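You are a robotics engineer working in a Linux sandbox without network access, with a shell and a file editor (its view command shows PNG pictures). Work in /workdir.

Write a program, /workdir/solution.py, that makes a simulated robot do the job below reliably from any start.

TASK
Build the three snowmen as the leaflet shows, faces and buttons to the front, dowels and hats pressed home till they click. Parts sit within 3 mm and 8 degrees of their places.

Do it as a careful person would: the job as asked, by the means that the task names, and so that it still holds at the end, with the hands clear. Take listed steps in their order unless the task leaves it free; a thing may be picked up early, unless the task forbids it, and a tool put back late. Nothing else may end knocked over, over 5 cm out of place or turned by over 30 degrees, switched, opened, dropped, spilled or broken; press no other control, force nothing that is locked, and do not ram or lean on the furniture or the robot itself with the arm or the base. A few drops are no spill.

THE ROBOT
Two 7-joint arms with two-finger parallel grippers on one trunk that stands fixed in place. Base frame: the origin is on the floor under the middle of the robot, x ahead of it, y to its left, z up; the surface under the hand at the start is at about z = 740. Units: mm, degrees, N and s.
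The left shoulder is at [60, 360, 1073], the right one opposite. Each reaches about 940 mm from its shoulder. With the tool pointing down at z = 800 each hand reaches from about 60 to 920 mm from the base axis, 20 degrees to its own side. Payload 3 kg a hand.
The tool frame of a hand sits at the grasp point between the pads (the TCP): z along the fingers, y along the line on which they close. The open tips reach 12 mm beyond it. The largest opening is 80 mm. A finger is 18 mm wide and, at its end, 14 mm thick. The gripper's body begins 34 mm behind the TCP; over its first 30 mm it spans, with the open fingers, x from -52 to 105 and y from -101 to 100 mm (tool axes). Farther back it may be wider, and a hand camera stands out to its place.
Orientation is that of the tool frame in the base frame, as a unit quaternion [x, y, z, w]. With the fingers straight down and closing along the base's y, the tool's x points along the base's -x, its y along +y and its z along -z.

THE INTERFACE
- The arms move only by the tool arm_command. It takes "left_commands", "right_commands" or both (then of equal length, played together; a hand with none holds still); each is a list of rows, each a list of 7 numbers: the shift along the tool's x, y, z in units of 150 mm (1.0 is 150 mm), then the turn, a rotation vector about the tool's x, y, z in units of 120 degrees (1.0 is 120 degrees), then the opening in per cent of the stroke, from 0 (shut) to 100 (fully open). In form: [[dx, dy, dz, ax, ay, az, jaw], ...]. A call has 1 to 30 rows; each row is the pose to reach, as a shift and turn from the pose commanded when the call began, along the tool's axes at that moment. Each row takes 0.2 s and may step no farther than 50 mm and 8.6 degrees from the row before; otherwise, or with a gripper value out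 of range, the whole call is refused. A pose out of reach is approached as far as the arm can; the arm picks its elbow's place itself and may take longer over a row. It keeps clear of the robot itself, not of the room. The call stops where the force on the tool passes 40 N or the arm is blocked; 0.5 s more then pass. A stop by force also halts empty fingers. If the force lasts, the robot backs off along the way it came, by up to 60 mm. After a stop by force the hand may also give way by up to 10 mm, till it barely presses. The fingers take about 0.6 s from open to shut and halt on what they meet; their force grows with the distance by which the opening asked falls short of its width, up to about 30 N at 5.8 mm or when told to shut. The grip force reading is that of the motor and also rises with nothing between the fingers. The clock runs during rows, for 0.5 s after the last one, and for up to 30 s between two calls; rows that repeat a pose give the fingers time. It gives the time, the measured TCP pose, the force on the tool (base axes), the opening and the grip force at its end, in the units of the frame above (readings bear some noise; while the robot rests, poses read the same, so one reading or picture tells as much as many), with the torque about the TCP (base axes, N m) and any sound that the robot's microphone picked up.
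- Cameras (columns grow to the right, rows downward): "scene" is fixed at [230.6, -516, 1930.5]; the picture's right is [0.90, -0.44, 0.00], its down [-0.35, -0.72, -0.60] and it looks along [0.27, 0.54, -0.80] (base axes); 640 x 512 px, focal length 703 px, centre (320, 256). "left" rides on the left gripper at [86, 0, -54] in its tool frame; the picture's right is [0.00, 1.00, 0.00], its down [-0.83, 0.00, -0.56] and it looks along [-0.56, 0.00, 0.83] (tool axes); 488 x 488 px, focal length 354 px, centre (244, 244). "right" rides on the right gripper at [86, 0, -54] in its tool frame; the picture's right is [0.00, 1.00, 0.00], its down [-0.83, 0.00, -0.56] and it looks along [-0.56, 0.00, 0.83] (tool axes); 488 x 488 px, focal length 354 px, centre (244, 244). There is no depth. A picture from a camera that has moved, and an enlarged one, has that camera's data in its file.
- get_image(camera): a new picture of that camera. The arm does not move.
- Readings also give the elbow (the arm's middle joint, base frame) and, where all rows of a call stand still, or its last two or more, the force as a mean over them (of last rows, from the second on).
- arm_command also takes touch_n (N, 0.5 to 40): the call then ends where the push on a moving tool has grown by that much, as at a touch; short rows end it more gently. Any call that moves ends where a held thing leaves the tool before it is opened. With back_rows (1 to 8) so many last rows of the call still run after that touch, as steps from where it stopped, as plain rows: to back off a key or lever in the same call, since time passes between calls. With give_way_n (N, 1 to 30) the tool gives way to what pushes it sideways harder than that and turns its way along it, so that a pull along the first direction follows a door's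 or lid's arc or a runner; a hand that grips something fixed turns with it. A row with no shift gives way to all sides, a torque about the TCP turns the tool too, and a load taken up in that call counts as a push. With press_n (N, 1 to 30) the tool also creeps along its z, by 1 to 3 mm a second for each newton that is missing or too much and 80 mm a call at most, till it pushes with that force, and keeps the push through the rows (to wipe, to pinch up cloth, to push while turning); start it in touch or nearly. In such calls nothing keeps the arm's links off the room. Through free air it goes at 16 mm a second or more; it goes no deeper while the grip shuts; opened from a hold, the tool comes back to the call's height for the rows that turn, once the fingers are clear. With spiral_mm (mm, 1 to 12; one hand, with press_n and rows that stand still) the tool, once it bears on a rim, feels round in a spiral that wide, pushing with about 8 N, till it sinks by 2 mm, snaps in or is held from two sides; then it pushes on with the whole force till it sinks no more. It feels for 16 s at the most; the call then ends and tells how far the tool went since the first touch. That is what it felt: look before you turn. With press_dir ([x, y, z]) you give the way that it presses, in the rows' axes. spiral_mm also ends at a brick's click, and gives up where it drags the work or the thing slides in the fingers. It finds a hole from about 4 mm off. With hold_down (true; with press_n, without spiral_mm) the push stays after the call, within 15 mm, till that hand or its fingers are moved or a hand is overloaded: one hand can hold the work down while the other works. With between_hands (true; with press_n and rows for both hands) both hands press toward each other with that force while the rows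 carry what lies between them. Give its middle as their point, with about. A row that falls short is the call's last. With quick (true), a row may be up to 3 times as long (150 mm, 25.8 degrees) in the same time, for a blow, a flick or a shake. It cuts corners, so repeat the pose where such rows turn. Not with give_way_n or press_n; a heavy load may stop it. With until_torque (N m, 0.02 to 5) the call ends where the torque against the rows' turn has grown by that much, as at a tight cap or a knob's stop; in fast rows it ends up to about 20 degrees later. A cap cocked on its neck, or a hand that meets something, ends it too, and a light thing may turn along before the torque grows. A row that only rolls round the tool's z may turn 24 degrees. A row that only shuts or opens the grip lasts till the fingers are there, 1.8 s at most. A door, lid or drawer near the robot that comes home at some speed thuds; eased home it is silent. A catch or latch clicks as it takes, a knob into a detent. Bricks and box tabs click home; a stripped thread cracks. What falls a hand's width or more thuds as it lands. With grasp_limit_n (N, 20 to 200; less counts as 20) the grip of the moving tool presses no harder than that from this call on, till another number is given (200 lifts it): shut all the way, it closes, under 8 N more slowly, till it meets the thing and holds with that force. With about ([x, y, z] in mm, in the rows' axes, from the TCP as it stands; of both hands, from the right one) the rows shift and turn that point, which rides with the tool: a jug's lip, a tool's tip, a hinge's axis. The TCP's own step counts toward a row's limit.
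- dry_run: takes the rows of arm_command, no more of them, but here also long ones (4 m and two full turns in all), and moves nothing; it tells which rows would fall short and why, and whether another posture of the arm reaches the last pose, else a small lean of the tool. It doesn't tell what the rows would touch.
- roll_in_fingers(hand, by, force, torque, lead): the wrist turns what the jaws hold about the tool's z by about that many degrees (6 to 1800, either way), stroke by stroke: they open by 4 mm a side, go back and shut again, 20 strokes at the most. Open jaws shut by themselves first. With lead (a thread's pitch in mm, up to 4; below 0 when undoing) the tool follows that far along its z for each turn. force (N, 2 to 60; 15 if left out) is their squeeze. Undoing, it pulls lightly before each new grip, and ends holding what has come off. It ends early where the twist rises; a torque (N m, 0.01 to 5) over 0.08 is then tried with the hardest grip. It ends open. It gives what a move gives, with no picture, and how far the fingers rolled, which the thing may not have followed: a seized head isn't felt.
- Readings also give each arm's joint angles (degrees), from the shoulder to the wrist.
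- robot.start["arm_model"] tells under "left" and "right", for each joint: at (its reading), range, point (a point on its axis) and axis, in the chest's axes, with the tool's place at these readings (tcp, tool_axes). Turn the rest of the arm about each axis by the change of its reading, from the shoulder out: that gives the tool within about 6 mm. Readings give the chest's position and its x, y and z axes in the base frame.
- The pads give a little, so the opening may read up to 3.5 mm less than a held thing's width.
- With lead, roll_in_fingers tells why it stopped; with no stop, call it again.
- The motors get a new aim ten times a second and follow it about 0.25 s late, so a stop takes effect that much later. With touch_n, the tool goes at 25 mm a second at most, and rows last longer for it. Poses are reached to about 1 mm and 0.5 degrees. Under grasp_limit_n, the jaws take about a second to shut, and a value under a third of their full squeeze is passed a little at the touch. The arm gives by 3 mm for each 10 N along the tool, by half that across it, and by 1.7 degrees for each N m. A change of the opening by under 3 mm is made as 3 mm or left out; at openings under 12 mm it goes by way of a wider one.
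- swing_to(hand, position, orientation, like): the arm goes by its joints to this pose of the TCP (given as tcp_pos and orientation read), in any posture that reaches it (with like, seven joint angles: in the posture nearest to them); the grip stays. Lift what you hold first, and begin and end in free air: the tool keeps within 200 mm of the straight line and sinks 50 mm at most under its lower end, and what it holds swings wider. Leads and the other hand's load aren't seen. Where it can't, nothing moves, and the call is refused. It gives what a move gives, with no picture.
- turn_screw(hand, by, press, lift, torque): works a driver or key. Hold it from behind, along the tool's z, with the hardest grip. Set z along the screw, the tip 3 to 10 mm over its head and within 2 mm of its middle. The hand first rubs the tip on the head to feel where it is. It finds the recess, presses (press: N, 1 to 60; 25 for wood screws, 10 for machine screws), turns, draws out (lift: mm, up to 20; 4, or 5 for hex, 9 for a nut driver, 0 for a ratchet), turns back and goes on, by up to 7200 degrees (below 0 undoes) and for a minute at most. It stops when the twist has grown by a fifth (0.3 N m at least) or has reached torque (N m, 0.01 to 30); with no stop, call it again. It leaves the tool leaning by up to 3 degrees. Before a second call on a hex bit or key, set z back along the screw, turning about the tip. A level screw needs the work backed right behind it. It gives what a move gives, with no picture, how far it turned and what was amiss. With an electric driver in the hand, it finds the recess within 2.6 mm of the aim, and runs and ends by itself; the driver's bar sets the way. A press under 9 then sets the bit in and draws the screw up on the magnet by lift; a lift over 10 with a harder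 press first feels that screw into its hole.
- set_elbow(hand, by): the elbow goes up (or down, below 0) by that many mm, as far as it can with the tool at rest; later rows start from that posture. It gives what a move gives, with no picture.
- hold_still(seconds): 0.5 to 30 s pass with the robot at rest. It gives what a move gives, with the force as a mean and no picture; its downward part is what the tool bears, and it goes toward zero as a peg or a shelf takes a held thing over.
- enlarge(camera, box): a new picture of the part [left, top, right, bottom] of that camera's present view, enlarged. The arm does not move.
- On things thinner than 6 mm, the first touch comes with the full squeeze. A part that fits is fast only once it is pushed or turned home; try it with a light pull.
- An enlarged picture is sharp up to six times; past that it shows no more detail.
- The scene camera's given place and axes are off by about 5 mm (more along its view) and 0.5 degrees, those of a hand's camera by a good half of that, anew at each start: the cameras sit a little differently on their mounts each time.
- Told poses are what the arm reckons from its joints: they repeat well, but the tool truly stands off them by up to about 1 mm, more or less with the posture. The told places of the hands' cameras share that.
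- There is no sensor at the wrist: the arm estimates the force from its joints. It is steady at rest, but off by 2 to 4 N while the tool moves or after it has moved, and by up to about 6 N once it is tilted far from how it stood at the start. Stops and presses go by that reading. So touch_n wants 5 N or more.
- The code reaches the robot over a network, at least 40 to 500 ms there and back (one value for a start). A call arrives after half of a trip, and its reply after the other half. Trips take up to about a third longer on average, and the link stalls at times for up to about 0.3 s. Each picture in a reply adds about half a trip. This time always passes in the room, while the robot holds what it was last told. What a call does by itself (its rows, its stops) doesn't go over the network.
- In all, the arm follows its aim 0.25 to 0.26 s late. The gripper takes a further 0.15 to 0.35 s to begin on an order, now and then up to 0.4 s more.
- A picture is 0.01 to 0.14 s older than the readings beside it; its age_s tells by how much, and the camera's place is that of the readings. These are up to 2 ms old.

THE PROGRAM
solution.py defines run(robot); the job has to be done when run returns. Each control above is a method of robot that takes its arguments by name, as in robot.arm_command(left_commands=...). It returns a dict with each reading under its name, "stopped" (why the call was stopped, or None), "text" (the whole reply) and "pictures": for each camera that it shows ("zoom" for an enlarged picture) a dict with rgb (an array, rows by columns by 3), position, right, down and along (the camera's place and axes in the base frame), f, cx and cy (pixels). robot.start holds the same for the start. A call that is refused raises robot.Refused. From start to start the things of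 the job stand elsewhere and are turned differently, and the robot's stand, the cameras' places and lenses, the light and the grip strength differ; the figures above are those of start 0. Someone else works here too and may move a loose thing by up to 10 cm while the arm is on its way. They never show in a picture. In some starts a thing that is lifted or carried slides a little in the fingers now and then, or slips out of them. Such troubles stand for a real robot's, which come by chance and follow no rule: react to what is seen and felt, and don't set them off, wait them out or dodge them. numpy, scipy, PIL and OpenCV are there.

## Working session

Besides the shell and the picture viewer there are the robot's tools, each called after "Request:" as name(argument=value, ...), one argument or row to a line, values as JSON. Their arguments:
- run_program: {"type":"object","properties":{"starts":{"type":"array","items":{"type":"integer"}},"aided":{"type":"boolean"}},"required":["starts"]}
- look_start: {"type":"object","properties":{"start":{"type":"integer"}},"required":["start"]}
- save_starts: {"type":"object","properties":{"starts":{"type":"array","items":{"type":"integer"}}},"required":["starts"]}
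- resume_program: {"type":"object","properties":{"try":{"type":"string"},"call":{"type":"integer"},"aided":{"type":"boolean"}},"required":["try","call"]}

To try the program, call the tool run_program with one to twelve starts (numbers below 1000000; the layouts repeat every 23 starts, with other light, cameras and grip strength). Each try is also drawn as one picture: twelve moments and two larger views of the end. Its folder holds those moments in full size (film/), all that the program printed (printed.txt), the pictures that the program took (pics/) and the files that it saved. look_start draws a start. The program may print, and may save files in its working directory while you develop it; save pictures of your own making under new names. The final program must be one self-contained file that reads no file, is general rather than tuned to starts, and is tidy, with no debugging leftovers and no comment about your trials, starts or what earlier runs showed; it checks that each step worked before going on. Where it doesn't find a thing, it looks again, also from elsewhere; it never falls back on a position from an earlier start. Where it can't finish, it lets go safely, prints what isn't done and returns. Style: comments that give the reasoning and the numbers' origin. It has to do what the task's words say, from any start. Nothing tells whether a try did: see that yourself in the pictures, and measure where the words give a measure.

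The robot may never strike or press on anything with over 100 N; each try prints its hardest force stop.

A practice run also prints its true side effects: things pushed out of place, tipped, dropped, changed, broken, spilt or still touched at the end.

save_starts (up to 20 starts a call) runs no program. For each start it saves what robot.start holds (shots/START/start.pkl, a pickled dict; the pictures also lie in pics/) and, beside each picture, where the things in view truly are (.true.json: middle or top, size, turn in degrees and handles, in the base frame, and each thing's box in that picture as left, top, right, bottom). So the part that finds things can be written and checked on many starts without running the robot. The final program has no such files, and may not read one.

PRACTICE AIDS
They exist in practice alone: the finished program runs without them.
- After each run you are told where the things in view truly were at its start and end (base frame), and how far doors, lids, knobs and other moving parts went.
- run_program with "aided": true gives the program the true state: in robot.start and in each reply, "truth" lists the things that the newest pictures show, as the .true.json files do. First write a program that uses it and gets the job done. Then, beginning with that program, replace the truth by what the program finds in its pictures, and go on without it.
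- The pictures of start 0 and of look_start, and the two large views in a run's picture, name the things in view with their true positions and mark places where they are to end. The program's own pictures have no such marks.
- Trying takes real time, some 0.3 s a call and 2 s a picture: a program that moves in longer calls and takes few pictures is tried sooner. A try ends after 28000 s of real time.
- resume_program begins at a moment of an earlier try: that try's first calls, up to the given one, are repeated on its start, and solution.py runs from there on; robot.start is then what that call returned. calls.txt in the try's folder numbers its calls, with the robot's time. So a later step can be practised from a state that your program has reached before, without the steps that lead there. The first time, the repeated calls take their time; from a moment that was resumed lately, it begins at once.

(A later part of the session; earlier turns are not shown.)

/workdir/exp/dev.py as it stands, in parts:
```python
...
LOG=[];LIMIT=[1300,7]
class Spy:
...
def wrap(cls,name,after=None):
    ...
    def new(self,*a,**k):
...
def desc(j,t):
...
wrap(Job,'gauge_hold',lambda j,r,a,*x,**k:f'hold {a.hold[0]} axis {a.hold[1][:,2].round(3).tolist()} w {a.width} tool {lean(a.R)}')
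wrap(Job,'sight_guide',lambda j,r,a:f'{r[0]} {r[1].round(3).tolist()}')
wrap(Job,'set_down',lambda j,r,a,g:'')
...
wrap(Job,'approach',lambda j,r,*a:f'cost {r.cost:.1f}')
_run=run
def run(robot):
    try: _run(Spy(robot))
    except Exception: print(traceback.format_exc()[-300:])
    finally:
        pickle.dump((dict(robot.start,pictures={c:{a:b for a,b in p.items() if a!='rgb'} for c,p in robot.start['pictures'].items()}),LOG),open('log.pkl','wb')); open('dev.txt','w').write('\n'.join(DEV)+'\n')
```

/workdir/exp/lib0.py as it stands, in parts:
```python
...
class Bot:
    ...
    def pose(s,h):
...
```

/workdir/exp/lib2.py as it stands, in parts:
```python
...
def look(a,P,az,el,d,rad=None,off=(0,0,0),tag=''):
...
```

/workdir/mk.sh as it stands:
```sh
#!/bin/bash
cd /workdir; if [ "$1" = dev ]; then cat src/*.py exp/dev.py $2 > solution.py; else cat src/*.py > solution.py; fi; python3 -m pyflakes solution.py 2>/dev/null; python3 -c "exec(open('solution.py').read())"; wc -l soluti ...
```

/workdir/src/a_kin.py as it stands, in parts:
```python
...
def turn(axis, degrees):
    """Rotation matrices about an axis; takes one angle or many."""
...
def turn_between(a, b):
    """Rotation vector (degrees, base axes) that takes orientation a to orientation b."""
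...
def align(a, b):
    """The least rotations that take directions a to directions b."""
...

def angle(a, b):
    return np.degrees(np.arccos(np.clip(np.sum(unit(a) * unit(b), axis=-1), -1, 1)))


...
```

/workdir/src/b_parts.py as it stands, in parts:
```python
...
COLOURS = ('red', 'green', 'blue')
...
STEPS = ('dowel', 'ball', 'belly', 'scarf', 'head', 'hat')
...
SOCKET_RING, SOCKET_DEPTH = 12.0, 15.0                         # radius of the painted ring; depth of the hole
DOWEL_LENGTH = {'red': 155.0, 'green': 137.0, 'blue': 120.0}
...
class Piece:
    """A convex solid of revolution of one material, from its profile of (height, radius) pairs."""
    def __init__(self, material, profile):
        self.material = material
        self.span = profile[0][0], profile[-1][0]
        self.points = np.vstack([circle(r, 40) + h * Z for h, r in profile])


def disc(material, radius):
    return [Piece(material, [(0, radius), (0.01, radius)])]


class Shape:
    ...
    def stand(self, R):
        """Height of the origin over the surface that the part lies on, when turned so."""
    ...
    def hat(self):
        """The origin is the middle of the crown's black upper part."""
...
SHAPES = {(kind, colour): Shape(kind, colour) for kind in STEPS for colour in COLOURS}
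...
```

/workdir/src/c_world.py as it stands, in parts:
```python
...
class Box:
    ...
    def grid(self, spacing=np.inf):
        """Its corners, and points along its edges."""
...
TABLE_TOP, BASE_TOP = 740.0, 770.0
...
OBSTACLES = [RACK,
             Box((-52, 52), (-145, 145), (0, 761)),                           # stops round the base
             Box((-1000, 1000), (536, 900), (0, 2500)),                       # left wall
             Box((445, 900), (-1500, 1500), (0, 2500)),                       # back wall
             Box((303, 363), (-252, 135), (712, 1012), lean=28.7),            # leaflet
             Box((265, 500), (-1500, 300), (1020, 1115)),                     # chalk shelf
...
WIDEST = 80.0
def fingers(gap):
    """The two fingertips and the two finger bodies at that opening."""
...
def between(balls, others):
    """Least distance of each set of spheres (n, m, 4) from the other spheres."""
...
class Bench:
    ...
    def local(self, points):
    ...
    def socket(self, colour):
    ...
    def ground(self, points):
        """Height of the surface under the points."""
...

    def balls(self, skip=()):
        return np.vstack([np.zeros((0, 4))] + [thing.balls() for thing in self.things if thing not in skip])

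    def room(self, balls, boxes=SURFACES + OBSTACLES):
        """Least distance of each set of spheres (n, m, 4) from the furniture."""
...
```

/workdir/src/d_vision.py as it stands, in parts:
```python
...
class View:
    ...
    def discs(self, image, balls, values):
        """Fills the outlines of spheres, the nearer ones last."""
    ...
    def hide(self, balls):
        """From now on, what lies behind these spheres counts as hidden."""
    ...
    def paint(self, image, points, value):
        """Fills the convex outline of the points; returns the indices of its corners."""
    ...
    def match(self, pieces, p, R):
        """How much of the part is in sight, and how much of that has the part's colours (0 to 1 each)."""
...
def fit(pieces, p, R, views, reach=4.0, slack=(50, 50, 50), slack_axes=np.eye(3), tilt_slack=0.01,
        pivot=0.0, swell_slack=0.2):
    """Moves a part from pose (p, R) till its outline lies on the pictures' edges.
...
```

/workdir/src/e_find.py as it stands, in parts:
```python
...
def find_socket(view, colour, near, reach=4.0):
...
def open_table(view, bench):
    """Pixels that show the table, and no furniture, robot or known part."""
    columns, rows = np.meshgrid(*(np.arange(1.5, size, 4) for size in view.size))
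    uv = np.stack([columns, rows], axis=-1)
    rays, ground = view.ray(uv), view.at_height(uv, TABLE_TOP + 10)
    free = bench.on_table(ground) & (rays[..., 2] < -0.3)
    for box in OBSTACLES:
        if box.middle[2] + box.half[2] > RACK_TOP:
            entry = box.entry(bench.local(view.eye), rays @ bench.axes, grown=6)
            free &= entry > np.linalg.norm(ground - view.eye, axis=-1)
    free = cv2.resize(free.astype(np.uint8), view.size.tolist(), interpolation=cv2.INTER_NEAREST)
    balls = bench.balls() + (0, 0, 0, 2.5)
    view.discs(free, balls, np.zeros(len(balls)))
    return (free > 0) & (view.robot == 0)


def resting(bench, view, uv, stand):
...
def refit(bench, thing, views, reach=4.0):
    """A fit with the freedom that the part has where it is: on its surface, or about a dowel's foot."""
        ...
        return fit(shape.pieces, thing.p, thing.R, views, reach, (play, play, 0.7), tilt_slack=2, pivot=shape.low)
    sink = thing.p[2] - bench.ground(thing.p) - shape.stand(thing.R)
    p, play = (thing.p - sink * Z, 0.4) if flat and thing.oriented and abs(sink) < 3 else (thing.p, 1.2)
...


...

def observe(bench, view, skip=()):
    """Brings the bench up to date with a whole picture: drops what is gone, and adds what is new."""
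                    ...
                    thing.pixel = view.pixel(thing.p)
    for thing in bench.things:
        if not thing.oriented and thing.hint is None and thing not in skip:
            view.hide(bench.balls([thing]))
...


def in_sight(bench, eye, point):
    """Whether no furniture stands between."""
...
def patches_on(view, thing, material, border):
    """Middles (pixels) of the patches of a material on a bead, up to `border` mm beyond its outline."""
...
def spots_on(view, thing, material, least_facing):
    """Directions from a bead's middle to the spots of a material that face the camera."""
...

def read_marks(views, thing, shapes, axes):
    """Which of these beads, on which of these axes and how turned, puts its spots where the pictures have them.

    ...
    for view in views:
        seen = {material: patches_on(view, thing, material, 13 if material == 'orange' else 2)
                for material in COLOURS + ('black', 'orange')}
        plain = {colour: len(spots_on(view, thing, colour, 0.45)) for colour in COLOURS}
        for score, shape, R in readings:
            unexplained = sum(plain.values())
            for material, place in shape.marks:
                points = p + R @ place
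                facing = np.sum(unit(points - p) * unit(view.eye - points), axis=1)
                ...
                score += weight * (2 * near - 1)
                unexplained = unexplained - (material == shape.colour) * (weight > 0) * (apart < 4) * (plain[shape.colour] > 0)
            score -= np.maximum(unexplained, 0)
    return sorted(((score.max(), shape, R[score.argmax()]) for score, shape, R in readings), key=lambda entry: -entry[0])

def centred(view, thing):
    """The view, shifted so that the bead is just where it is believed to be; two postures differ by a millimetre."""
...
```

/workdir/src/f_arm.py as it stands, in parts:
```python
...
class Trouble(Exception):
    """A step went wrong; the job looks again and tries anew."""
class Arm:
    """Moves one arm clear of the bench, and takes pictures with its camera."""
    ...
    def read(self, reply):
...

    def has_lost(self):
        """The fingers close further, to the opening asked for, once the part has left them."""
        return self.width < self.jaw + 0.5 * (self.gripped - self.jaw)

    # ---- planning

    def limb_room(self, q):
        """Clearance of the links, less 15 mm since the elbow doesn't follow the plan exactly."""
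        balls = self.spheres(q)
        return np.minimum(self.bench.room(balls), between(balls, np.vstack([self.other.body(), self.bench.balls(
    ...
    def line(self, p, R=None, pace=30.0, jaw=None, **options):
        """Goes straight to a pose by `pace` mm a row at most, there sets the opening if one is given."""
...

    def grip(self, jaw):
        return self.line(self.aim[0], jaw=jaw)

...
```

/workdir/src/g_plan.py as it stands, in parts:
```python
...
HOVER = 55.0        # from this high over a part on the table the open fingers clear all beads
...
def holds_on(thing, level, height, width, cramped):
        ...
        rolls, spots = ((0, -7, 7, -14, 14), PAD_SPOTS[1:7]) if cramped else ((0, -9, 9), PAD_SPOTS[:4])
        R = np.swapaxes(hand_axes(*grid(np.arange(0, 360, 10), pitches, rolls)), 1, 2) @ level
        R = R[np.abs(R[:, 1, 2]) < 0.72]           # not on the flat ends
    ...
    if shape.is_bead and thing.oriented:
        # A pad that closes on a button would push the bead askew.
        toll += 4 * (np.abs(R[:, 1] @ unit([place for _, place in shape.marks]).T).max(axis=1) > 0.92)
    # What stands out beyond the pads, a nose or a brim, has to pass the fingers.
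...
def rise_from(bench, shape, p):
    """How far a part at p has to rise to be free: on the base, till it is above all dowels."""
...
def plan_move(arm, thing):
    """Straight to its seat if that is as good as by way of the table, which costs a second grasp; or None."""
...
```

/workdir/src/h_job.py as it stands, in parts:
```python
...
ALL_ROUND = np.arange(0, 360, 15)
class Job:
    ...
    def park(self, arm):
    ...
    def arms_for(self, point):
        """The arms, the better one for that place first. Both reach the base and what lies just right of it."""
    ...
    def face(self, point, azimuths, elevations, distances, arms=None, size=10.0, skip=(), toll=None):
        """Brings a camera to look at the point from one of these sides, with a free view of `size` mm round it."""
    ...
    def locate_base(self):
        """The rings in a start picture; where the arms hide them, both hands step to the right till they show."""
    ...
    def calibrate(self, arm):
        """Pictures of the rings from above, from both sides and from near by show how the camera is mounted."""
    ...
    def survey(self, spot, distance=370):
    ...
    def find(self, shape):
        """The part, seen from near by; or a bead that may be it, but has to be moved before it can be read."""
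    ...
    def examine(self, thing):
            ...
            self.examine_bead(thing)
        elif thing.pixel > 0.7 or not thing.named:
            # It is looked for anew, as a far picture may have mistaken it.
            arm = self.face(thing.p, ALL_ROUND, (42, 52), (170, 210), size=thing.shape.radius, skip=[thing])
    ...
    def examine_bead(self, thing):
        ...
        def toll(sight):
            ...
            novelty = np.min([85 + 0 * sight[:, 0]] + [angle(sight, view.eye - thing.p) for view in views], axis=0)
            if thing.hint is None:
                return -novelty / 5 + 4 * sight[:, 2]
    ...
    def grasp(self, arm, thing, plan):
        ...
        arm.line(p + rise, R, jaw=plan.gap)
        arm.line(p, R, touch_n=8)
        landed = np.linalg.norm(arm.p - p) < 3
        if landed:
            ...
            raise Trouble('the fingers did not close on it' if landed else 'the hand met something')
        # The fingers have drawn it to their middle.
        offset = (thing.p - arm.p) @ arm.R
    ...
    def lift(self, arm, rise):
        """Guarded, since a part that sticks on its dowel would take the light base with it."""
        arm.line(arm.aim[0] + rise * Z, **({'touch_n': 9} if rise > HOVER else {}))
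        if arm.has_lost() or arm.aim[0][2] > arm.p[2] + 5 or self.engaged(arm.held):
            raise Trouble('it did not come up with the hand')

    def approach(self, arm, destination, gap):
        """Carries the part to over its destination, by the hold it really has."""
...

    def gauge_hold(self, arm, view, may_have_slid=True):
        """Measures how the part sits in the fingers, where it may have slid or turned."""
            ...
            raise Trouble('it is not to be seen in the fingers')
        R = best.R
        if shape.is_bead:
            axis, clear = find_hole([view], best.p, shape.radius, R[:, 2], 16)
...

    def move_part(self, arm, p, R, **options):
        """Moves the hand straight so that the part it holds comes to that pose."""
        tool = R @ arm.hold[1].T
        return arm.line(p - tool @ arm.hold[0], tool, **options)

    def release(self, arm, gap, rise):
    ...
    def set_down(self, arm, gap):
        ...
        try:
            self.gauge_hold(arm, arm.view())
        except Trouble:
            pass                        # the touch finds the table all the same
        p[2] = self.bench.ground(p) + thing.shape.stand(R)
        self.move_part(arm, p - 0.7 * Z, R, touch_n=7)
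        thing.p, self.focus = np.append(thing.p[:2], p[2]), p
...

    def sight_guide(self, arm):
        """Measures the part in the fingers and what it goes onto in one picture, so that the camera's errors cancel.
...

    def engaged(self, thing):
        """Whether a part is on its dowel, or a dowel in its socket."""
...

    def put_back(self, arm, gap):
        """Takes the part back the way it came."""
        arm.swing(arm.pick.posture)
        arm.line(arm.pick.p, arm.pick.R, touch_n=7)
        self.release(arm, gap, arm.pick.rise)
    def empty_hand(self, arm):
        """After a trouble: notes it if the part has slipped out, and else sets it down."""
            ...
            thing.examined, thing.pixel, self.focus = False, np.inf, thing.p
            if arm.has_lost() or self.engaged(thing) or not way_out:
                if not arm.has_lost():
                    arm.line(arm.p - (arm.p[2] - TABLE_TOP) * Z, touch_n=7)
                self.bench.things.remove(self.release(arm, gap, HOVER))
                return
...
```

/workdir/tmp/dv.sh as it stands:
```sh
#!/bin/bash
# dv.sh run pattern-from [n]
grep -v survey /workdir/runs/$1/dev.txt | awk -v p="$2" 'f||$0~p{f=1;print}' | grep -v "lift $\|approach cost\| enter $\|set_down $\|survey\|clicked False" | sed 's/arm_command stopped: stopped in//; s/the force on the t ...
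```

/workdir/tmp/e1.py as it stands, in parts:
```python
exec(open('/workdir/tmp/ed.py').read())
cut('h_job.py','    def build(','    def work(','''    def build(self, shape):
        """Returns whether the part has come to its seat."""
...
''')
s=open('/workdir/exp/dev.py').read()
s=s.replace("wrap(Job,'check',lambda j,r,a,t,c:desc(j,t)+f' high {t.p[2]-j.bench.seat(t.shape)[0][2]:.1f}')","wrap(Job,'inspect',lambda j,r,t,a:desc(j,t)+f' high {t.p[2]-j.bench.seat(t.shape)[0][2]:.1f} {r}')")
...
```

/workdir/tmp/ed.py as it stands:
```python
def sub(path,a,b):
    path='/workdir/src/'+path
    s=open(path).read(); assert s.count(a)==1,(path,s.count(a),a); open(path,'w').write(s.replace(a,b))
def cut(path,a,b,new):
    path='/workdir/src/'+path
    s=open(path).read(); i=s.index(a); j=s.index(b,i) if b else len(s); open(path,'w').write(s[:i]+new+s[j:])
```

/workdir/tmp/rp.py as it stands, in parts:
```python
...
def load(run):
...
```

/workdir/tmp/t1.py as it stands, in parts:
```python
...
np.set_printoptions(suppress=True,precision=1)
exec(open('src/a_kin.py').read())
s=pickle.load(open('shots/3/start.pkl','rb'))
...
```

View /workdir/tmp/g.png

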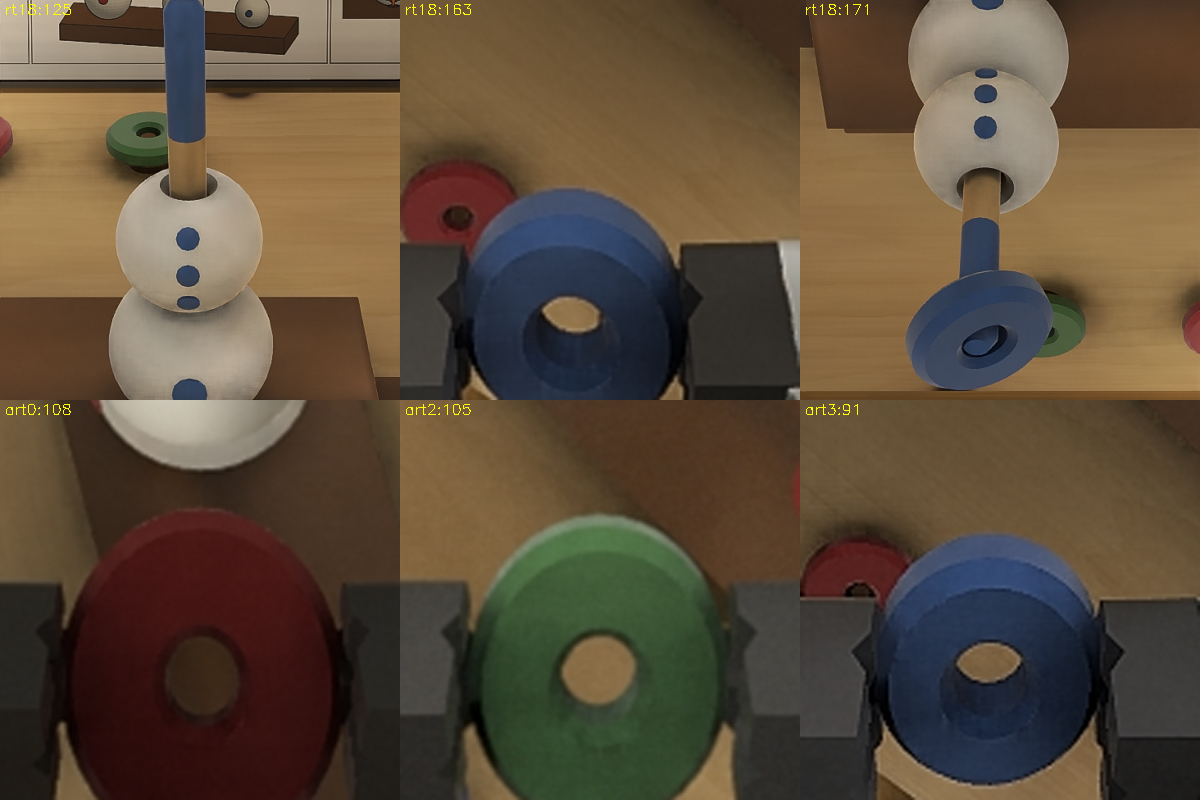

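```bash
cd /workdir && cp -r src src_012 && cat > tmp/e2.py <<'EOF'
exec(open('/workdir/tmp/ed.py').read())
# ---- world
sub('c_world.py','''    def balls(self, skip=()):
        return np.vstack([np.zeros((0, 4))]''','''    def engaged(self, thing, depth=2.0):
        """Whether a part is on its dowel, or a dowel in its socket, by that many mm at least."""
        shape, seat = thing.shape, self.seat(thing.shape)[0]
        mouth = BASE_TOP if shape.kind == 'dowel' else BASE_TOP - SOCKET_DEPTH + DOWEL_LENGTH[shape.colour]
        return np.linalg.norm((thing.p - seat)[:2]) < 7 and seat[2] - 8 < thing.p[2] < mouth - shape.low - depth

    def balls(self, skip=()):
        return np.vstack([np.zeros((0, 4))]''')
# ---- find
sub('e_find.py','''    view.discs(free, balls, np.zeros(len(balls)))
    return (free''','''    view.discs(free, balls, np.zeros(len(balls)))
    for thing in bench.things:
        view.paint(free, thing.p + thing.shape.points @ thing.R.T, 0)
    return (free''')
sub('e_find.py','''    sink = thing.p[2] - bench''','''    if bench.engaged(thing):
        return fit(shape.pieces, thing.p, thing.R, views, reach, (0.7, 0.7, 1.2))
    sink = thing.p[2] - bench''')
cut('e_find.py','def observe(','    for thing in bench.things:\n        if not thing.oriented and','''def observe(bench, view):
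    """Brings the bench up to date with a whole picture: drops what is gone, and adds what is new."""
    certain = [thing for thing in bench.things if thing.built or thing.named and bench.engaged(thing)]
    for thing in [thing for thing in bench.things if thing not in certain]:
        view.hide(bench.balls([thing]))
        shown, alike = view.match(thing.shape.pieces, thing.p, thing.R)
        pixel = view.pixel(thing.p)
        if shown < 0.6 or not in_sight(bench, view.eye, thing.p):
            continue
        result = refit(bench, thing, [view])
        moved = np.linalg.norm(result.p - thing.p) > 4 + 2 * max(pixel, min(thing.pixel, 2))
        if alike < 0.35 or moved and result.support > 0.5:
            bench.things.remove(thing)
        elif result.support > 0.5:
            certain.append(thing)
            if pixel < 1.3 * thing.pixel or np.linalg.norm(result.p - thing.p) > 2 + 2 * pixel:
                thing.p, thing.R, thing.pixel = result.p, result.R, pixel
    for discover in (discover_standing_dowels, discover_beads, discover_others):
        view.hide(bench.balls())
        for thing in filter(None, discover(bench, view, open_table(view, bench))):
            balls = thing.balls()[None]
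            # Parts touch at most; one that would lie inside another, or in the furniture, is a false sighting.
            if min(between(balls, bench.balls())[0], bench.room(balls, OBSTACLES[1:])[0] + 6) > -4:
                twin = [other for other in bench.things if other.shape is thing.shape and thing.named and other.named]
                if not any(other in certain or other.pixel < view.pixel(thing.p) / 2 for other in twin):
                    bench.things = [other for other in bench.things if other not in twin] + [thing]
                    thing.pixel = view.pixel(thing.p)
''')
sub('e_find.py','thing.hint is None and thing not in skip:','thing.hint is None:')
sub('e_find.py','def read_marks(views, thing, shapes, axes):',"def read_marks(views, thing, shapes, axes, materials=COLOURS + ('black', 'orange')):")
sub('e_find.py','''        seen = {material: patches_on(view, thing, material, 13 if material == 'orange' else 2)
                for material in COLOURS + ('black', 'orange')}
        plain = {colour: len(spots_on(view, thing, colour, 0.45)) for colour in COLOURS}
''','''        seen = {material: patches_on(view, thing, material, 13 if material == 'orange' else 2)
                for material in materials}
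        plain = {colour: len(spots_on(view, thing, colour, 0.45)) * (colour in materials) for colour in COLOURS}
''')
sub('e_find.py','''            for material, place in shape.marks:
''','''            for material, place in [mark for mark in shape.marks if mark[0] in materials]:
''')
sub('e_find.py','''                unexplained = unexplained - (material == shape.colour) * (weight > 0) * (apart < 4) * (plain[shape.colour] > 0)
''','''                if plain.get(material):
                    unexplained = unexplained - (weight > 0) * (apart < 4)
''')
# ---- arm
cut('f_arm.py','    def has_lost(self):','    # ---- planning','''    def has_lost(self):
        """The fingers close further once a hard part has left them. A soft one, held lightly, has to be looked for."""
        if not self.held.shape.is_soft:
            return self.width < self.gripped / 2
        view = self.view()
        view.hide(np.zeros((0, 4)))
        return view.match(self.held.shape.pieces, self.held.p, self.held.R)[1] < 0.45

''')
sub('f_arm.py','''    def grip(self, jaw):
''','''    def feel(self, p, R=None, force=7, pace=30.0):
        """Goes straight toward a pose till it meets something.

        The force reading jumps by some newtons as a move begins, so a stop far from the goal is tried again.
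        """
        last = np.inf
        while True:
            reply = self.line(p, R, pace, touch_n=force)
            left = np.linalg.norm(self.p - p)
            if not reply['stopped'] or left < 3 or left > last - 1.5 or 'left the tool' in reply['stopped']:
                return reply
            last = left

    def grip(self, jaw):
''')
# ---- plan
sub('g_plan.py','grid(np.arange(0, 360, 10), pitches','grid(np.arange(5, 360, 10), pitches')
sub('g_plan.py','''        # A pad that closes on a button would push the bead askew.
''','''        # A pad that closes on a button would push the bead askew. So would one that closes on an edge
        # between its twelve facets, which lie round its waist at 15, 45, ... degrees from the face.
        edgewise = np.abs(np.degrees(np.arctan2(R[:, 1, 1], R[:, 1, 0])) % 30 - 15)
        toll += 0.6 * edgewise + 15 * np.abs(R[:, 1, 2]).clip(0, 0.2)
''')
EOF
python3 tmp/e2.py
cat > tmp/e3.py <<'EOF'
exec(open('/workdir/tmp/ed.py').read())
sub('h_job.py','''        elif thing.pixel > 0.7 or not thing.named:
''','''        elif thing.named and self.bench.engaged(thing):
            self.inspect(thing, self.arms)
        elif thing.pixel > 0.7 or not thing.named:
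''')
cut('h_job.py','''        arm.line(p, R, touch_n=8)
        landed''','''        # The fingers have drawn''','''        arm.feel(p, R, 8)
        landed = np.linalg.norm(arm.p - p) < 3
        if landed and thing.shape.is_soft:
            # A scarf's 9.5 mm hole squashes along with it, and has to stay wider than the dowel.
            # The fingers overshoot after a long way, so they stop just short of it first.
            arm.grip(plan.width + 2)
            arm.grip(0.87 * plan.width)
        elif landed:
            arm.grip(0)
        # The pads give, so the opening reads up to 3.5 mm less than a hard part's width.
        if not landed or not thing.shape.is_soft and not -5 < arm.width - plan.width < 3:
            thing.examined, thing.pixel = False, np.inf
            arm.grip(plan.gap)
            arm.line(p + rise, R, jaw=WIDEST)
            raise Trouble('the fingers did not close on it' if landed else 'the hand met something')
''')
sub('h_job.py','''        arm.line(arm.aim[0] + rise * Z, **({'touch_n': 9} if rise > HOVER else {}))
        if arm.has_lost() or arm.aim[0][2] > arm.p[2] + 5 or self.engaged(arm.held):
''','''        top = arm.aim[0] + rise * Z
        arm.feel(top, force=9) if rise > HOVER else arm.line(top)
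        if arm.has_lost() or arm.p[2] < top[2] - 5:
''')
cut('h_job.py','    def gauge_hold(','        R = best.R\n','''    def gauge_hold(self, arm, view, play=0.9):
        """Measures how the part sits in the fingers. It may have slid down, and sideways by about `play` mm."""
        thing = arm.held
        shape = thing.shape
        view.hide(self.bench.balls([thing]))

        def fitted(slack, up=Z, drop=0, tilt=0):
            return fit(shape.pieces, thing.p - drop * up, turn(arm.R[:, 1], tilt) @ thing.R, [view], 4.0,
                       slack, align(Z, up), tilt_slack=0.01 if shape.is_bead else 4)

        # One picture shows distance badly, so the hold is trusted unless a slid one fits clearly better.
        best = fitted([0.6 if play else 0.2] * 3)
        if play:
            up_at_pick = arm.R @ arm.pick.R[2]
            ups = [Z, up_at_pick] if angle(up_at_pick, Z) > 15 else [Z]
            starts = product(ups, (0, 6, -6), [0] if shape.is_bead or best.support > 0.6 else (-14, -7, 0, 7, 14))
            slid = max((fitted((play, play, 6), *start) for start in starts), key=lambda result: result.support)
            best = slid if slid.support > best.support + 0.1 else best
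        if best.support < 0.3:
            return
''')
sub('h_job.py','''    def move_part(self, arm, p, R, **options):
        """Moves the hand straight so that the part it holds comes to that pose."""
        tool = R @ arm.hold[1].T
        return arm.line(p - tool @ arm.hold[0], tool, **options)
''','''''')
sub('f_arm.py','''    def grip(self, jaw):
''','''    def holding(self, p, R):
        """The tool's pose when the part that it holds has this one."""
        tool = R @ self.hold[1].T
        return p - tool @ self.hold[0], tool

    def grip(self, jaw):
''')
sub('h_job.py','''        try:
            self.gauge_hold(arm, arm.view())
        except Trouble:
            pass                        # the touch finds the table all the same
''','''        self.gauge_hold(arm, arm.view())
''')
sub('h_job.py','self.move_part(arm, p - 0.7 * Z, R, touch_n=7)','arm.feel(*arm.holding(p - 0.7 * Z, R))')
cut('h_job.py','    def sight_guide(','    def put_back(','''    def sight_guide(self, arm, play):
        """Measures the part in the fingers and what it goes onto in one picture, so that the camera's errors cancel.

        Returns the mouth of the socket or the tip of the dowel, and the direction of the way in.
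        """
        bench, thing = self.bench, arm.held
        colour = thing.shape.colour
        view = arm.view()
        self.gauge_hold(arm, view, play)
        if thing.shape.kind == 'dowel':
            arm.line(*arm.holding(bench.socket(colour) + (10 - thing.shape.low) * Z, upright(thing.R)))
            view = arm.view(bench.socket(colour) + 5 * Z, 24)
            self.gauge_hold(arm, view, 0)
            view.hide(bench.balls())
            ring = find_socket(view, colour, bench.socket(colour))
            if ring.support < 0.4:
                raise Trouble('its socket is not to be seen')
            return ring.p, Z
        # The scarf has the tip's colour and lies behind it, so the two are measured as one.
        stack = bench.stack(colour)
        dowel, pieces = stack[0], stack[0].shape.pieces[1:]
        if thing.shape.kind == 'head':
            pieces = pieces + [piece.raised(stack[-1].p[2] - dowel.p[2]) for piece in stack[-1].shape.pieces]
        view.hide(bench.balls([dowel, stack[-1]] if thing.shape.kind == 'head' else [dowel]))
        result = fit(pieces, dowel.p, dowel.R, [view], 4.0, (0.4, 0.4, 0.5), tilt_slack=play, pivot=dowel.shape.low)
        if view.match(pieces, result.p, result.R)[1] < 0.5:
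            raise Trouble('its dowel is not to be seen')
        dowel.p, dowel.R = result.p, result.R
        return dowel.p + dowel.shape.high * dowel.R[:, 2], dowel.R[:, 2]

    def enter(self, arm, gap):
        """Brings the held part onto its dowel, or the dowel into its socket."""
        thing = arm.held
        shape, (seat, front) = thing.shape, self.bench.seat(thing.shape)
        # Dowels and hats go in by 7 mm before they bind; the others go deeper than a misjudged hold could feign.
        depth = 6 if shape.clicks else 13
        for play in 0.9, 2.0, 4.0:
            choice = self.approach(arm, on_its_seat, gap)
            mouth, axis = self.sight_guide(arm, play)
            R = align(Z, axis) @ (front if shape.is_bead else upright(thing.R))
            entry = mouth - shape.low * axis
            arm.line(*arm.holding(entry + max(thing.p[2] - entry[2], 5) * axis, R))
            arm.feel(*arm.holding(entry - depth * axis, R), pace=2)
            if arm.has_lost():
                raise Trouble('it has slipped out')
            if shape.is_soft:
                self.gauge_hold(arm, arm.view())        # it would slide in the light grip before a touch is felt
            if self.bench.engaged(thing, depth - 4):
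                return
            # It stands on the rim: up again, and a new look.
            arm.line(*arm.holding(entry + (seat[2] + choice.rise - entry[2]) * Z, R))
        raise Trouble('it does not go in')

    def settle(self, arm, gap):
        """Takes an engaged part down to its seat and lets go. Returns whether it was heard to click.

        A dowel has 2 degrees of play in its socket and stays as it is pushed, so each part sets it upright anew.
        """
        thing = arm.held
        shape, (seat, front) = thing.shape, self.bench.seat(thing.shape)
        R, clicked = front if shape.is_bead else upright(thing.R), False

        def centre():
            arm.line(*arm.holding(np.append(seat[:2], thing.p[2]), R))

        if shape.clicks:
            centre()
            # The arm yields 0.6 mm for each newton, so a press has to aim well beyond the seat. The second
            # one goes so far that the palm takes over if a dowel slides in the fingers.
            for beyond, force in (20, 20), (45 if shape.kind == 'dowel' else 25, 30):
                clicked = 'snap' in arm.line(*arm.holding(seat - beyond * Z, R), pace=2, touch_n=force)['text']
                if clicked or arm.has_lost():
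                    break
            centre()
        else:
            arm.feel(*arm.holding(seat - 1.5 * Z, R), force=8, pace=5)
            if thing.p[2] > seat[2] + 3:
                arm.line(*arm.holding(seat - 6 * Z, R), pace=5, touch_n=16)
        self.release(arm, gap, rise_from(self.bench, shape, seat) + max(0, seat[2] - thing.p[2]))
        thing.p, thing.R, self.focus = seat, R, seat
        for dowel in self.bench.stack(shape.colour)[:1]:
            dowel.p, dowel.R = self.bench.seat(dowel.shape)
        return clicked

    def inspect(self, thing, arms):
        """Looks whether a part is on its snowman, and how it sits. Returns what is amiss, if anything."""
        bench, shape = self.bench, thing.shape
        (seat, front), stack = bench.seat(shape), [thing] + bench.stack(shape.colour)
        # From some 35 degrees above its front, a part stands against the board and not against the white leaflet.
        arm = self.face(seat, (-20, 0, 20), (25, 35, 45), (170, 220, 280), arms, shape.radius, stack,
                        toll=lambda sight: angle(sight, front[:, 0] + 0.7 * Z) / 6)
        # A scarf may hang anywhere up to the dowel's tip, and askew.
        heights = range(0, 50 if shape.is_soft else 15, 7)
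        view = arm.view(seat + heights[-1] / 2 * Z, shape.radius + 16 + heights[-1] / 2)
        view.hide(bench.balls(stack))
        fits = [fit(shape.pieces, seat + up * Z, upright(thing.R), [view], 4.0, (0.7, 0.7, 5), pivot=shape.low,
                    tilt_slack=0.01 if shape.is_bead else 3 + up / 4) for up in heights]
        alike = [view.match(shape.pieces, result.p, result.R)[1] for result in fits]
        best = int(np.argmax([result.support + share - up / 150 for result, share, up in zip(fits, alike, heights)]))
        if alike[best] < 0.55 or fits[best].support < 0.25:
            bench.things.remove(thing)
            return 'it is not on its snowman'
        thing.p, thing.R = fits[best].p, fits[best].R
        thing.named = thing.oriented = thing.examined = True
        high, turned = thing.p[2] - seat[2], 0.0
        if shape.is_bead:
            # A head's cheeks merge with the scarf and the dowel's tip.
            materials = ('black', 'orange') if shape.kind == 'head' else (shape.colour,)
            score, _, thing.R = read_marks([centred(view, thing)], thing, [shape], (Z, -Z), materials)[0]
            thing.oriented = thing.examined = score > 0.3
            turned = np.linalg.norm(turn_between(thing.R, front)) if thing.oriented else 180
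            # Beads slide freely, so one that seems a little high is only misjudged.
            if high < 5:
                thing.p, high = seat, 0.0
        # Well within what the task allows, to leave room for the error of this measure.
        if high > 2.2 or turned > 5:
            return f'it sits {high:.1f} mm high and {turned:.0f} degrees turned'
        return None

    def lean_of(self, hat, arms):
        """How far (mm) a hat is off its socket's axis, seen from above; the parts below it are off by less."""
        seat, stack = self.bench.seat(hat.shape)[0], [hat] + self.bench.stack(hat.shape.colour)
        arm = self.face(seat, ALL_ROUND, (70, 78, 86), (170, 220), arms, skip=stack, toll=lambda sight: 60 * (1 - sight[:, 2]))
        view = arm.view(seat, hat.shape.radius + 10)
        view.hide(self.bench.balls(stack))
        result = fit(hat.shape.pieces, seat, np.eye(3), [view], 5.0, (5, 5, 0.5))
        if result.support > 0.4:
            hat.p = result.p
        return np.linalg.norm((hat.p - seat)[:2])

    def advance(self, thing):
        """One grasp: the part goes to its seat, or to the table to be taken better."""
        bench, shape = self.bench, thing.shape
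        for arm in self.arms_for(thing.p):
            self.park(arm.other)
            plan = plan_move(arm, thing)
            if plan:
                break
        else:
            thing.examined, thing.pixel, thing.moves = False, np.inf, thing.moves + 1
            self.survey(bench.local(thing.p)[:2], 240)
            raise Trouble('no grasp is free')
        # What is on its dowel already and only sits high or a little turned is put right where it is.
        seat, front = bench.seat(shape)
        turned = np.linalg.norm(turn_between(thing.R, front)) if shape.is_bead else 0
        in_place = bench.engaged(thing) and thing.oriented and turned < 40
        self.grasp(arm, thing, plan)
        if not in_place:
            self.lift(arm, plan.pick.rise)
            if plan.destination is on_the_table:
                return self.set_down(arm, plan.gap)
            self.enter(arm, plan.gap)
        elif shape.is_bead:
            # Raised a little, it doesn't turn the bead below it.
            arm.line(arm.aim[0] + 3 * Z)
            arm.line(*arm.holding(thing.p, front))
        clicked, arms = self.settle(arm, plan.gap), [arm, arm.other]
        amiss = None if clicked else self.inspect(thing, arms)
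        # What should click and hasn't gets a second press, even if it looks to be home.
        if amiss or shape.clicks and not clicked and not in_place:
            raise Trouble(amiss or 'it has not clicked')
        if shape.kind == 'hat' and self.lean_of(thing, arms) > 2.0 + 0.5 * in_place:
            raise Trouble('the snowman leans')
        thing.built = True

''')
sub('h_job.py','arm.line(arm.pick.p, arm.pick.R, touch_n=7)','arm.feel(arm.pick.p, arm.pick.R)')
sub('h_job.py','''            if arm.has_lost() or self.engaged(thing) or not way_out:
                if not arm.has_lost():
                    arm.line(arm.p - (arm.p[2] - TABLE_TOP) * Z, touch_n=7)
''','''            lost = arm.has_lost()
            if lost or self.bench.engaged(thing) or not way_out:
                if not lost:
                    arm.feel(arm.p - (thing.p[2] - self.bench.ground(thing.p) - thing.shape.stand(thing.R)) * Z)
''')
sub('c_world.py','''    def engaged(self''','''    def stack(self, colour):
        """The parts that a snowman has so far, in the leaflet's order."""
        return sorted((thing for thing in self.things if thing.built and thing.shape.colour == colour),
                      key=lambda thing: STEPS.index(thing.shape.kind))

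    def engaged(self''')
sub('b_parts.py','''        self.material = material
''','''        self.material, self.profile = material, profile
''')
sub('b_parts.py','''for h, r in profile])

''','''for h, r in profile])

    def raised(self, by):
        return Piece(self.material, [(h + by, r) for h, r in self.profile])

''')
sub('a_kin.py','''def angle(a, b):''','''def upright(R):
    """The nearest orientation whose z points straight up."""
    return align(R[:, 2], Z) @ R


def angle(a, b):''')
EOF
python3 tmp/e3.py && ./mk.sh && grep -n "engaged\|move_part" src/*.py
```

```text
1962 solution.py
src/c_world.py:144:    def engaged(self, thing, depth=2.0):
src/e_find.py:143:    if bench.engaged(thing):
src/e_find.py:193:    certain = [thing for thing in bench.things if thing.built or thing.named and bench.engaged(thing)]
src/h_job.py:129:        elif thing.named and self.bench.engaged(thing):
src/h_job.py:311:            if self.bench.engaged(thing, depth - 4):
src/h_job.py:318:        """Takes an engaged part down to its seat and lets go. Returns whether it was heard to click.
src/h_job.py:409:        in_place = bench.engaged(thing) and thing.oriented and turned < 40
src/h_job.py:442:            if lost or self.bench.engaged(thing) or not way_out:
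```

```bash
cd /workdir
python3 - <<'EOF'
s=open('/workdir/exp/dev.py').read()
s=s.replace("_run=run\n","""wrap(Job,'lean_of',lambda j,r,t,a:desc(j,t)+f' lean {r:.1f}')
wrap(Job,'build',lambda j,r,s:f'{s.name} {r}')
SNAP={}
_observe=observe
def observe(bench,view):
    SNAP[len(LOG)]=[(t.shape.kind,t.shape.colour,t.p.copy(),t.R.copy(),t.named,t.oriented,t.built,t.pixel,t.examined) for t in bench.things]
    _observe(bench,view)
_run=run
""").replace("open('dev.txt','w')","pickle.dump(SNAP,open('snap.pkl','wb')); open('dev.txt','w')")
s=s.replace("wrap(Job,'sight_guide',lambda j,r,a:","wrap(Job,'sight_guide',lambda j,r,a,p:")
open('/workdir/exp/dev.py','w').write(s)
EOF
cat > exp/scarf.py <<'EOF'
def work(self,to_do):
    self.locate_base(); arm=self.arms[0]; self.calibrate(arm); self.survey((90,60))
    for colour in ('blue','green','red','blue'):
        try:
            t=self.find(SHAPES['scarf',colour]); plan=plan_move(arm,t); self.grasp(arm,t,plan); self.lift(arm,55)
            self.approach(arm,on_its_seat,plan.gap); self.gauge_hold(arm,arm.view()); arm.view(t.p,22); self.put_back(arm,plan.gap)
            t.examined=False;t.pixel=np.inf
        except Trouble as e:
            print(e)
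            if arm.held: self.empty_hand(arm)
Job.work=work
EOF
./mk.sh dev exp/scarf.py
```

```text
2037 solution.py
```

Request:
run_program(
  starts=[18,3],
  aided=true,
)

```text
start 18: the program ran to its end; ended at 119 s after 79 calls; force stops 0; side effects: none; picture: runs/013_start18/film.png
truly, at the start (base frame, mm): red buttoned ball middle [640.0, 588.0, 774.0], turned 75.0 degrees; red buttoned belly middle [487.0, 214.0, 769.0], turned 7.0 degrees; red scarf ring middle [745.0, 176.0, 760.0], turned -90.0 degrees; red cheeked head middle [727.0, 469.0, 765.0], turned 169.0 degrees; green buttoned ball middle [588.0, 511.0, 770.0], turned 7.0 degrees; green buttoned belly middle [763.0, 575.0, 766.0], turned -4.0 degrees; green scarf ring middle [745.0, 106.0, 760.0], turned -90.0 degrees; green cheeked head middle [654.0, 353.0, 763.0], turned 50.0 degrees; blue buttoned ball middle [650.0, 442.0, 767.0], turned 74.0 degrees; blue buttoned belly middle [728.0, 650.0, 755.0], turned 102.0 degrees; blue scarf ring middle [745.0, 246.0, 760.0], turned -90.0 degrees; blue cheeked head middle [401.0, 569.0, 752.0], turned 170.0 degrees; red tipped dowel middle [745.0, -144.0, 830.0], turned -90.0 degrees; red banded hat middle [615.0, -184.0, 762.0], turned -90.0 degrees; green tipped dowel middle [745.0, -204.0, 822.0], turned -90.0 degrees; green banded hat middle [603.0, -25.0, 761.0], turned 1.0 degrees
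truly, at the end (base frame, mm): red buttoned ball middle [640.0, 588.0, 774.0], turned 75.0 degrees; red buttoned belly middle [487.0, 214.0, 769.0], turned 7.0 degrees; red scarf ring middle [745.0, 175.0, 760.0], turned -89.0 degrees; red cheeked head middle [727.0, 469.0, 765.0], turned 169.0 degrees; green buttoned ball middle [588.0, 511.0, 770.0], turned 7.0 degrees; green buttoned belly middle [763.0, 575.0, 766.0], turned -4.0 degrees; green scarf ring middle [745.0, 105.0, 760.0], turned -92.0 degrees; green cheeked head middle [654.0, 353.0, 763.0], turned 50.0 degrees; blue buttoned ball middle [650.0, 442.0, 767.0], turned 74.0 degrees; blue buttoned belly middle [728.0, 650.0, 755.0], turned 102.0 degrees; blue scarf ring middle [746.0, 246.0, 760.0], turned -81.0 degrees; blue cheeked head middle [401.0, 569.0, 752.0], turned 170.0 degrees; red tipped dowel middle [745.0, -144.0, 830.0], turned -90.0 degrees; red banded hat middle [615.0, -184.0, 762.0], turned -90.0 degrees; green tipped dowel middle [745.0, -204.0, 822.0], turned -90.0 degrees; green banded hat middle [603.0, -25.0, 761.0], turned 1.0 degrees
Not done: red dowel, green dowel, blue dowel, red ball, green ball, blue ball, red belly, green belly, blue belly, red scarf, green scarf, blue scarf, red head, green head, blue head, red hat, green hat, blue hat

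start 3: the program ran to its end; ended at 136 s after 79 calls; force stops 0; side effects: none; picture: runs/013_start3/film.png
truly, at the start (base frame, mm): red buttoned ball middle [770.0, 456.0, 774.0], turned -77.0 degrees; red buttoned belly middle [422.0, 260.0, 760.0], turned -85.0 degrees; red scarf ring middle [745.0, 126.0, 760.0], turned -90.0 degrees; red cheeked head middle [711.0, 594.0, 756.0], turned 159.0 degrees; green buttoned ball middle [497.0, 152.0, 770.0], turned 23.0 degrees; green buttoned belly middle [627.0, 406.0, 766.0], turned -168.0 degrees; green scarf ring middle [745.0, 56.0, 760.0], turned -90.0 degrees; green cheeked head middle [686.0, 302.0, 763.0], turned -50.0 degrees; blue buttoned ball middle [769.0, 285.0, 767.0], turned -172.0 degrees; blue buttoned belly middle [769.0, 390.0, 764.0], turned -168.0 degrees; blue scarf ring middle [745.0, 196.0, 760.0], turned -90.0 degrees; blue cheeked head middle [532.0, 343.0, 761.0], turned -109.0 degrees; red tipped dowel middle [745.0, -194.0, 830.0], turned -90.0 degrees; red banded hat middle [615.0, -234.0, 762.0], turned -90.0 degrees; green tipped dowel middle [745.0, -254.0, 822.0], turned -90.0 degrees; green banded hat middle [575.0, -105.0, 761.0], turned 140.0 degrees
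truly, at the end (base frame, mm): red buttoned ball middle [770.0, 456.0, 774.0], turned -77.0 degrees; red buttoned belly middle [422.0, 260.0, 760.0], turned -85.0 degrees; red scarf ring middle [745.0, 126.0, 760.0], turned -91.0 degrees; red cheeked head middle [711.0, 594.0, 756.0], turned 159.0 degrees; green buttoned ball middle [497.0, 152.0, 770.0], turned 23.0 degrees; green buttoned belly middle [627.0, 406.0, 766.0], turned -168.0 degrees; green scarf ring middle [745.0, 55.0, 760.0], turned -92.0 degrees; green cheeked head middle [686.0, 302.0, 763.0], turned -50.0 degrees; blue buttoned ball middle [769.0, 285.0, 767.0], turned -172.0 degrees; blue buttoned belly middle [769.0, 390.0, 764.0], turned -168.0 degrees; blue scarf ring middle [746.0, 196.0, 760.0], turned -89.0 degrees; red tipped dowel middle [745.0, -194.0, 830.0], turned -90.0 degrees; red banded hat middle [615.0, -234.0, 762.0], turned -90.0 degrees; green tipped dowel middle [745.0, -254.0, 822.0], turned -90.0 degrees; green banded hat middle [575.0, -105.0, 761.0], turned 140.0 degrees; blue tipped dowel middle [745.0, -134.0, 814.0], turned -90.0 degrees
Not done: red dowel, green dowel, blue dowel, red ball, green ball, blue ball, red belly, green belly, blue belly, red scarf, green scarf, blue scarf, red head, green head, blue head, red hat, green hat, blue hat
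```

```bash
cd /workdir; for s in 18 3; do tmp/dv.sh 013_start$s "examine" 22; python3 - <<EOF
import pickle
S,L=pickle.load(open('runs/013_start$s/log.pkl','rb'))
print([(i+1,round(k['left_commands'][-1][6]*.8,1),r['left_grip_width'],r['left_finger_force']) for i,(n,k,r) in enumerate(L) if n=='arm_command'])
print([i+1 for i,(n,k,r) in enumerate(L) if n=='enlarge'])
EOF
done
```

```text
[11-13] t19 examine blue scarf [744.7 246. 760. ] tilt 0.0 yaw 90.0 | T [745.0, 246.0, 760.0] 0 -90.0 removed
[13-19] t32 grasp blue scarf left on_its_seat cost 2 [-159, 0, 0] hold [-0.1 0. 6. ] w 24.7/28.0
[24-24] t34 gauge_hold hold [ 0. -0. 6.2] axis [-0.006, -0.012, -1.0] w 24.7 tool [-180, 0, 0]
[27-29] t44 release blue scarf [745.6 246.3 760.4] tilt 0.8 yaw 111.4 | T [746.0, 246.0, 760.0] 0 -86.0
[29-31] t45 examine green scarf [745.1 106.3 760. ] tilt 0.0 yaw 90.0 | T [745.0, 106.0, 760.0] 0 -90.0 removed
 call 37 row 1 (left hand): the held thing left the tool; []
[31-37] t58 grasp green scarf left on_its_seat cost 2 [-171, 0, 0] hold [0. 0. 6.7] w 22.6/31.6
[42-42] t61 gauge_hold hold [ 0.1 -0.1 6.8] axis [-0.013, -0.023, -1.0] w 28.3 tool [-180, 0, 0]
[45-47] t69 release green scarf [745.6 105.6 759.9] tilt 1.4 yaw 99.0 | T [745.0, 105.0, 760.0] 0 -92.0
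[47-47] t69 examine red scarf [745.5 176. 760. ] tilt 0.0 yaw 90.0 | T [745.0, 176.0, 760.0] 0 -90.0
[47-53] t82 grasp red scarf left on_its_seat cost 3 [-158, 0, 0] hold [0.2 0. 6.2] w 31.7/36.0
[58-58] t85 gauge_hold hold [-0.1 0. 5.9] axis [-0.014, 0.02, -1.0] w 31.7 tool [-165, 0, 0]
[61-63] t93 release red scarf [744.6 175.7 760.3] tilt 1.4 yaw 111.7 | T [745.0, 175.0, 760.0] 0 -89.0
[63-63] t93 examine blue scarf [745.6 245.5 760.2] tilt 0.8 yaw 111.4 | T [746.0, 246.0, 760.0] 0 -86.0
 call 69 row 1 (left hand): the held thing left the tool; []
[63-69] t107 grasp blue scarf left on_its_seat cost 3 [-150, 0, 1] hold [-0.3 0. 6. ] w 19.7/28.0
[74-74] t111 gauge_hold hold [-0.3 0. 6.2] axis [-0.004, 0.013, -1.0] w 25.0 tool [180, 0, 0]
[77-79] t119 release blue scarf [746.2 246.9 760.1] tilt 0.4 yaw 119.5 | T [746.0, 246.0, 760.0] 0 -81.0
[(16, 40.0, 40.1, 0.1), (17, 40.0, 40.1, 0.1), (18, 30.0, 30.0, 0.3), (19, 24.4, 24.7, 2.8), (20, 24.4, 24.7, 3.2), (27, 24.4, 24.7, 2.9), (28, 40.0, 39.6, 0.1), (29, 80.0, 79.7, 0.2), (34, 43.6, 43.7, 0.0), (35, 43.6, 43.7, 0.1), (36, 33.6, 33.6, 0.1), (37, 27.5, 22.6, 20.1), (38, 27.5, 28.3, 2.7), (45, 27.5, 28.3, 2.7), (46, 43.6, 43.2, 0.0), (47, 80.0, 79.9, 0.1), (50, 48.0, 48.0, 0.1), (51, 48.0, 48.0, 0.1), (52, 38.0, 37.9, 0.0), (53, 31.3, 31.7, 3.0), (54, 31.3, 31.7, 3.8), (61, 31.3, 31.7, 3.5), (62, 48.0, 47.8, 0.0), (63, 80.0, 79.7, 0.0), (66, 40.0, 39.8, 0.1), (67, 40.0, 39.8, 0.0), (68, 30.0, 29.8, 0.0), (69, 24.4, 19.7, 21.5), (70, 24.4, 25.0, 3.3), (77, 24.4, 25.0, 2.5), (78, 40.0, 39.8, 0.2), (79, 80.0, 79.9, 0.0)]
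[3, 5, 7, 9, 25, 43, 59, 75]
[11-13] t23 examine blue scarf [744.3 195.3 760. ] tilt 0.0 yaw 90.0 | T [745.0, 196.0, 760.0] 0 -90.0 removed
[13-19] t37 grasp blue scarf left on_its_seat cost 2 [-156, 0, 0] hold [0.3 0. 6.1] w 25.1/28.0
[24-24] t40 gauge_hold hold [-0.1 -0.5 5.7] axis [-0.004, 0.033, -0.999] w 25.1 tool [180, 0, 0]
[27-29] t52 release blue scarf [745.3 194.4 762.7] tilt 1.9 yaw 113.6 | T [745.0, 196.0, 760.0] 0 -89.0
[29-31] t53 examine green scarf [744.1 55.3 760. ] tilt 0.0 yaw 90.0 | T [745.0, 56.0, 760.0] 0 -90.0 removed
 call 37 row 1 (left hand): the held thing left the tool; []
[31-37] t67 grasp green scarf left on_its_seat cost 2 [-169, 0, 0] hold [0.2 0. 6.4] w 23.4/31.6
[42-42] t71 gauge_hold hold [ 0.3 -0.4 6.6] axis [-0.006, -0.014, -1.0] w 28.4 tool [-180, 0, 0]
[45-47] t82 release green scarf [744.2 54.6 760. ] tilt 0.8 yaw 101.1 | T [745.0, 55.0, 760.0] 0 -92.0
[47-47] t82 examine red scarf [744.7 125.7 760. ] tilt 0.0 yaw 90.0 | T [745.0, 126.0, 760.0] 0 -90.0
[47-53] t94 grasp red scarf left on_its_seat cost 3 [-163, 0, 0] hold [0.1 0. 6.3] w 32.0/36.0
[58-58] t99 gauge_hold hold [-0.2 -0.5 6.1] axis [-0.01, 0.009, -1.0] w 32.0 tool [-165, 0, 0]
[61-63] t109 release red scarf [744.7 125.1 760.6] tilt 0.8 yaw 106.8 | T [745.0, 126.0, 760.0] 0 -91.0
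[63-63] t109 examine blue scarf [744.3 194.9 760.4] tilt 1.9 yaw 113.6 | T [745.0, 196.0, 760.0] 0 -89.0
[63-69] t123 grasp blue scarf left on_its_seat cost 3 [-145, 6, -2] hold [0.4 0. 8.7] w 25.1/28.0
[74-74] t126 gauge_hold hold [-0. -0.4 8.3] axis [0.092, -0.007, -0.996] w 25.1 tool [-180, 6, 0]
 call 77 row 2 (left hand): []
[77-79] t136 release blue scarf [744.6 194.7 763.4] tilt 1.9 yaw 124.9 | T [746.0, 196.0, 760.0] 0 -89.0
[(16, 40.0, 39.9, 0.1), (17, 40.0, 39.9, 0.0), (18, 30.0, 30.0, 0.0), (19, 24.4, 25.1, 3.2), (20, 24.4, 25.1, 3.4), (27, 24.4, 25.1, 2.5), (28, 40.0, 39.9, 0.1), (29, 80.0, 79.9, 0.0), (34, 43.6, 43.9, 0.2), (35, 43.6, 43.9, 0.1), (36, 33.6, 34.0, 0.1), (37, 27.5, 23.4, 15.3), (38, 27.5, 28.4, 3.0), (45, 27.5, 28.1, 2.8), (46, 43.6, 43.2, 0.0), (47, 80.0, 79.9, 0.0), (50, 48.0, 47.9, 0.1), (51, 48.0, 47.9, 0.0), (52, 38.0, 38.0, 0.1), (53, 31.3, 32.0, 2.9), (54, 31.3, 32.0, 2.6), (61, 31.3, 32.0, 2.9), (62, 48.0, 47.9, 0.1), (63, 80.0, 79.9, 0.0), (66, 40.0, 39.9, 0.1), (67, 40.0, 39.9, 0.0), (68, 30.0, 30.0, 0.0), (69, 24.4, 25.1, 2.3), (70, 24.4, 25.1, 3.0), (77, 24.4, 25.1, 3.3), (78, 40.0, 40.3, 0.0), (79, 80.0, 79.9, 0.1)]
[3, 5, 7, 9, 25, 43, 59, 75]
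```

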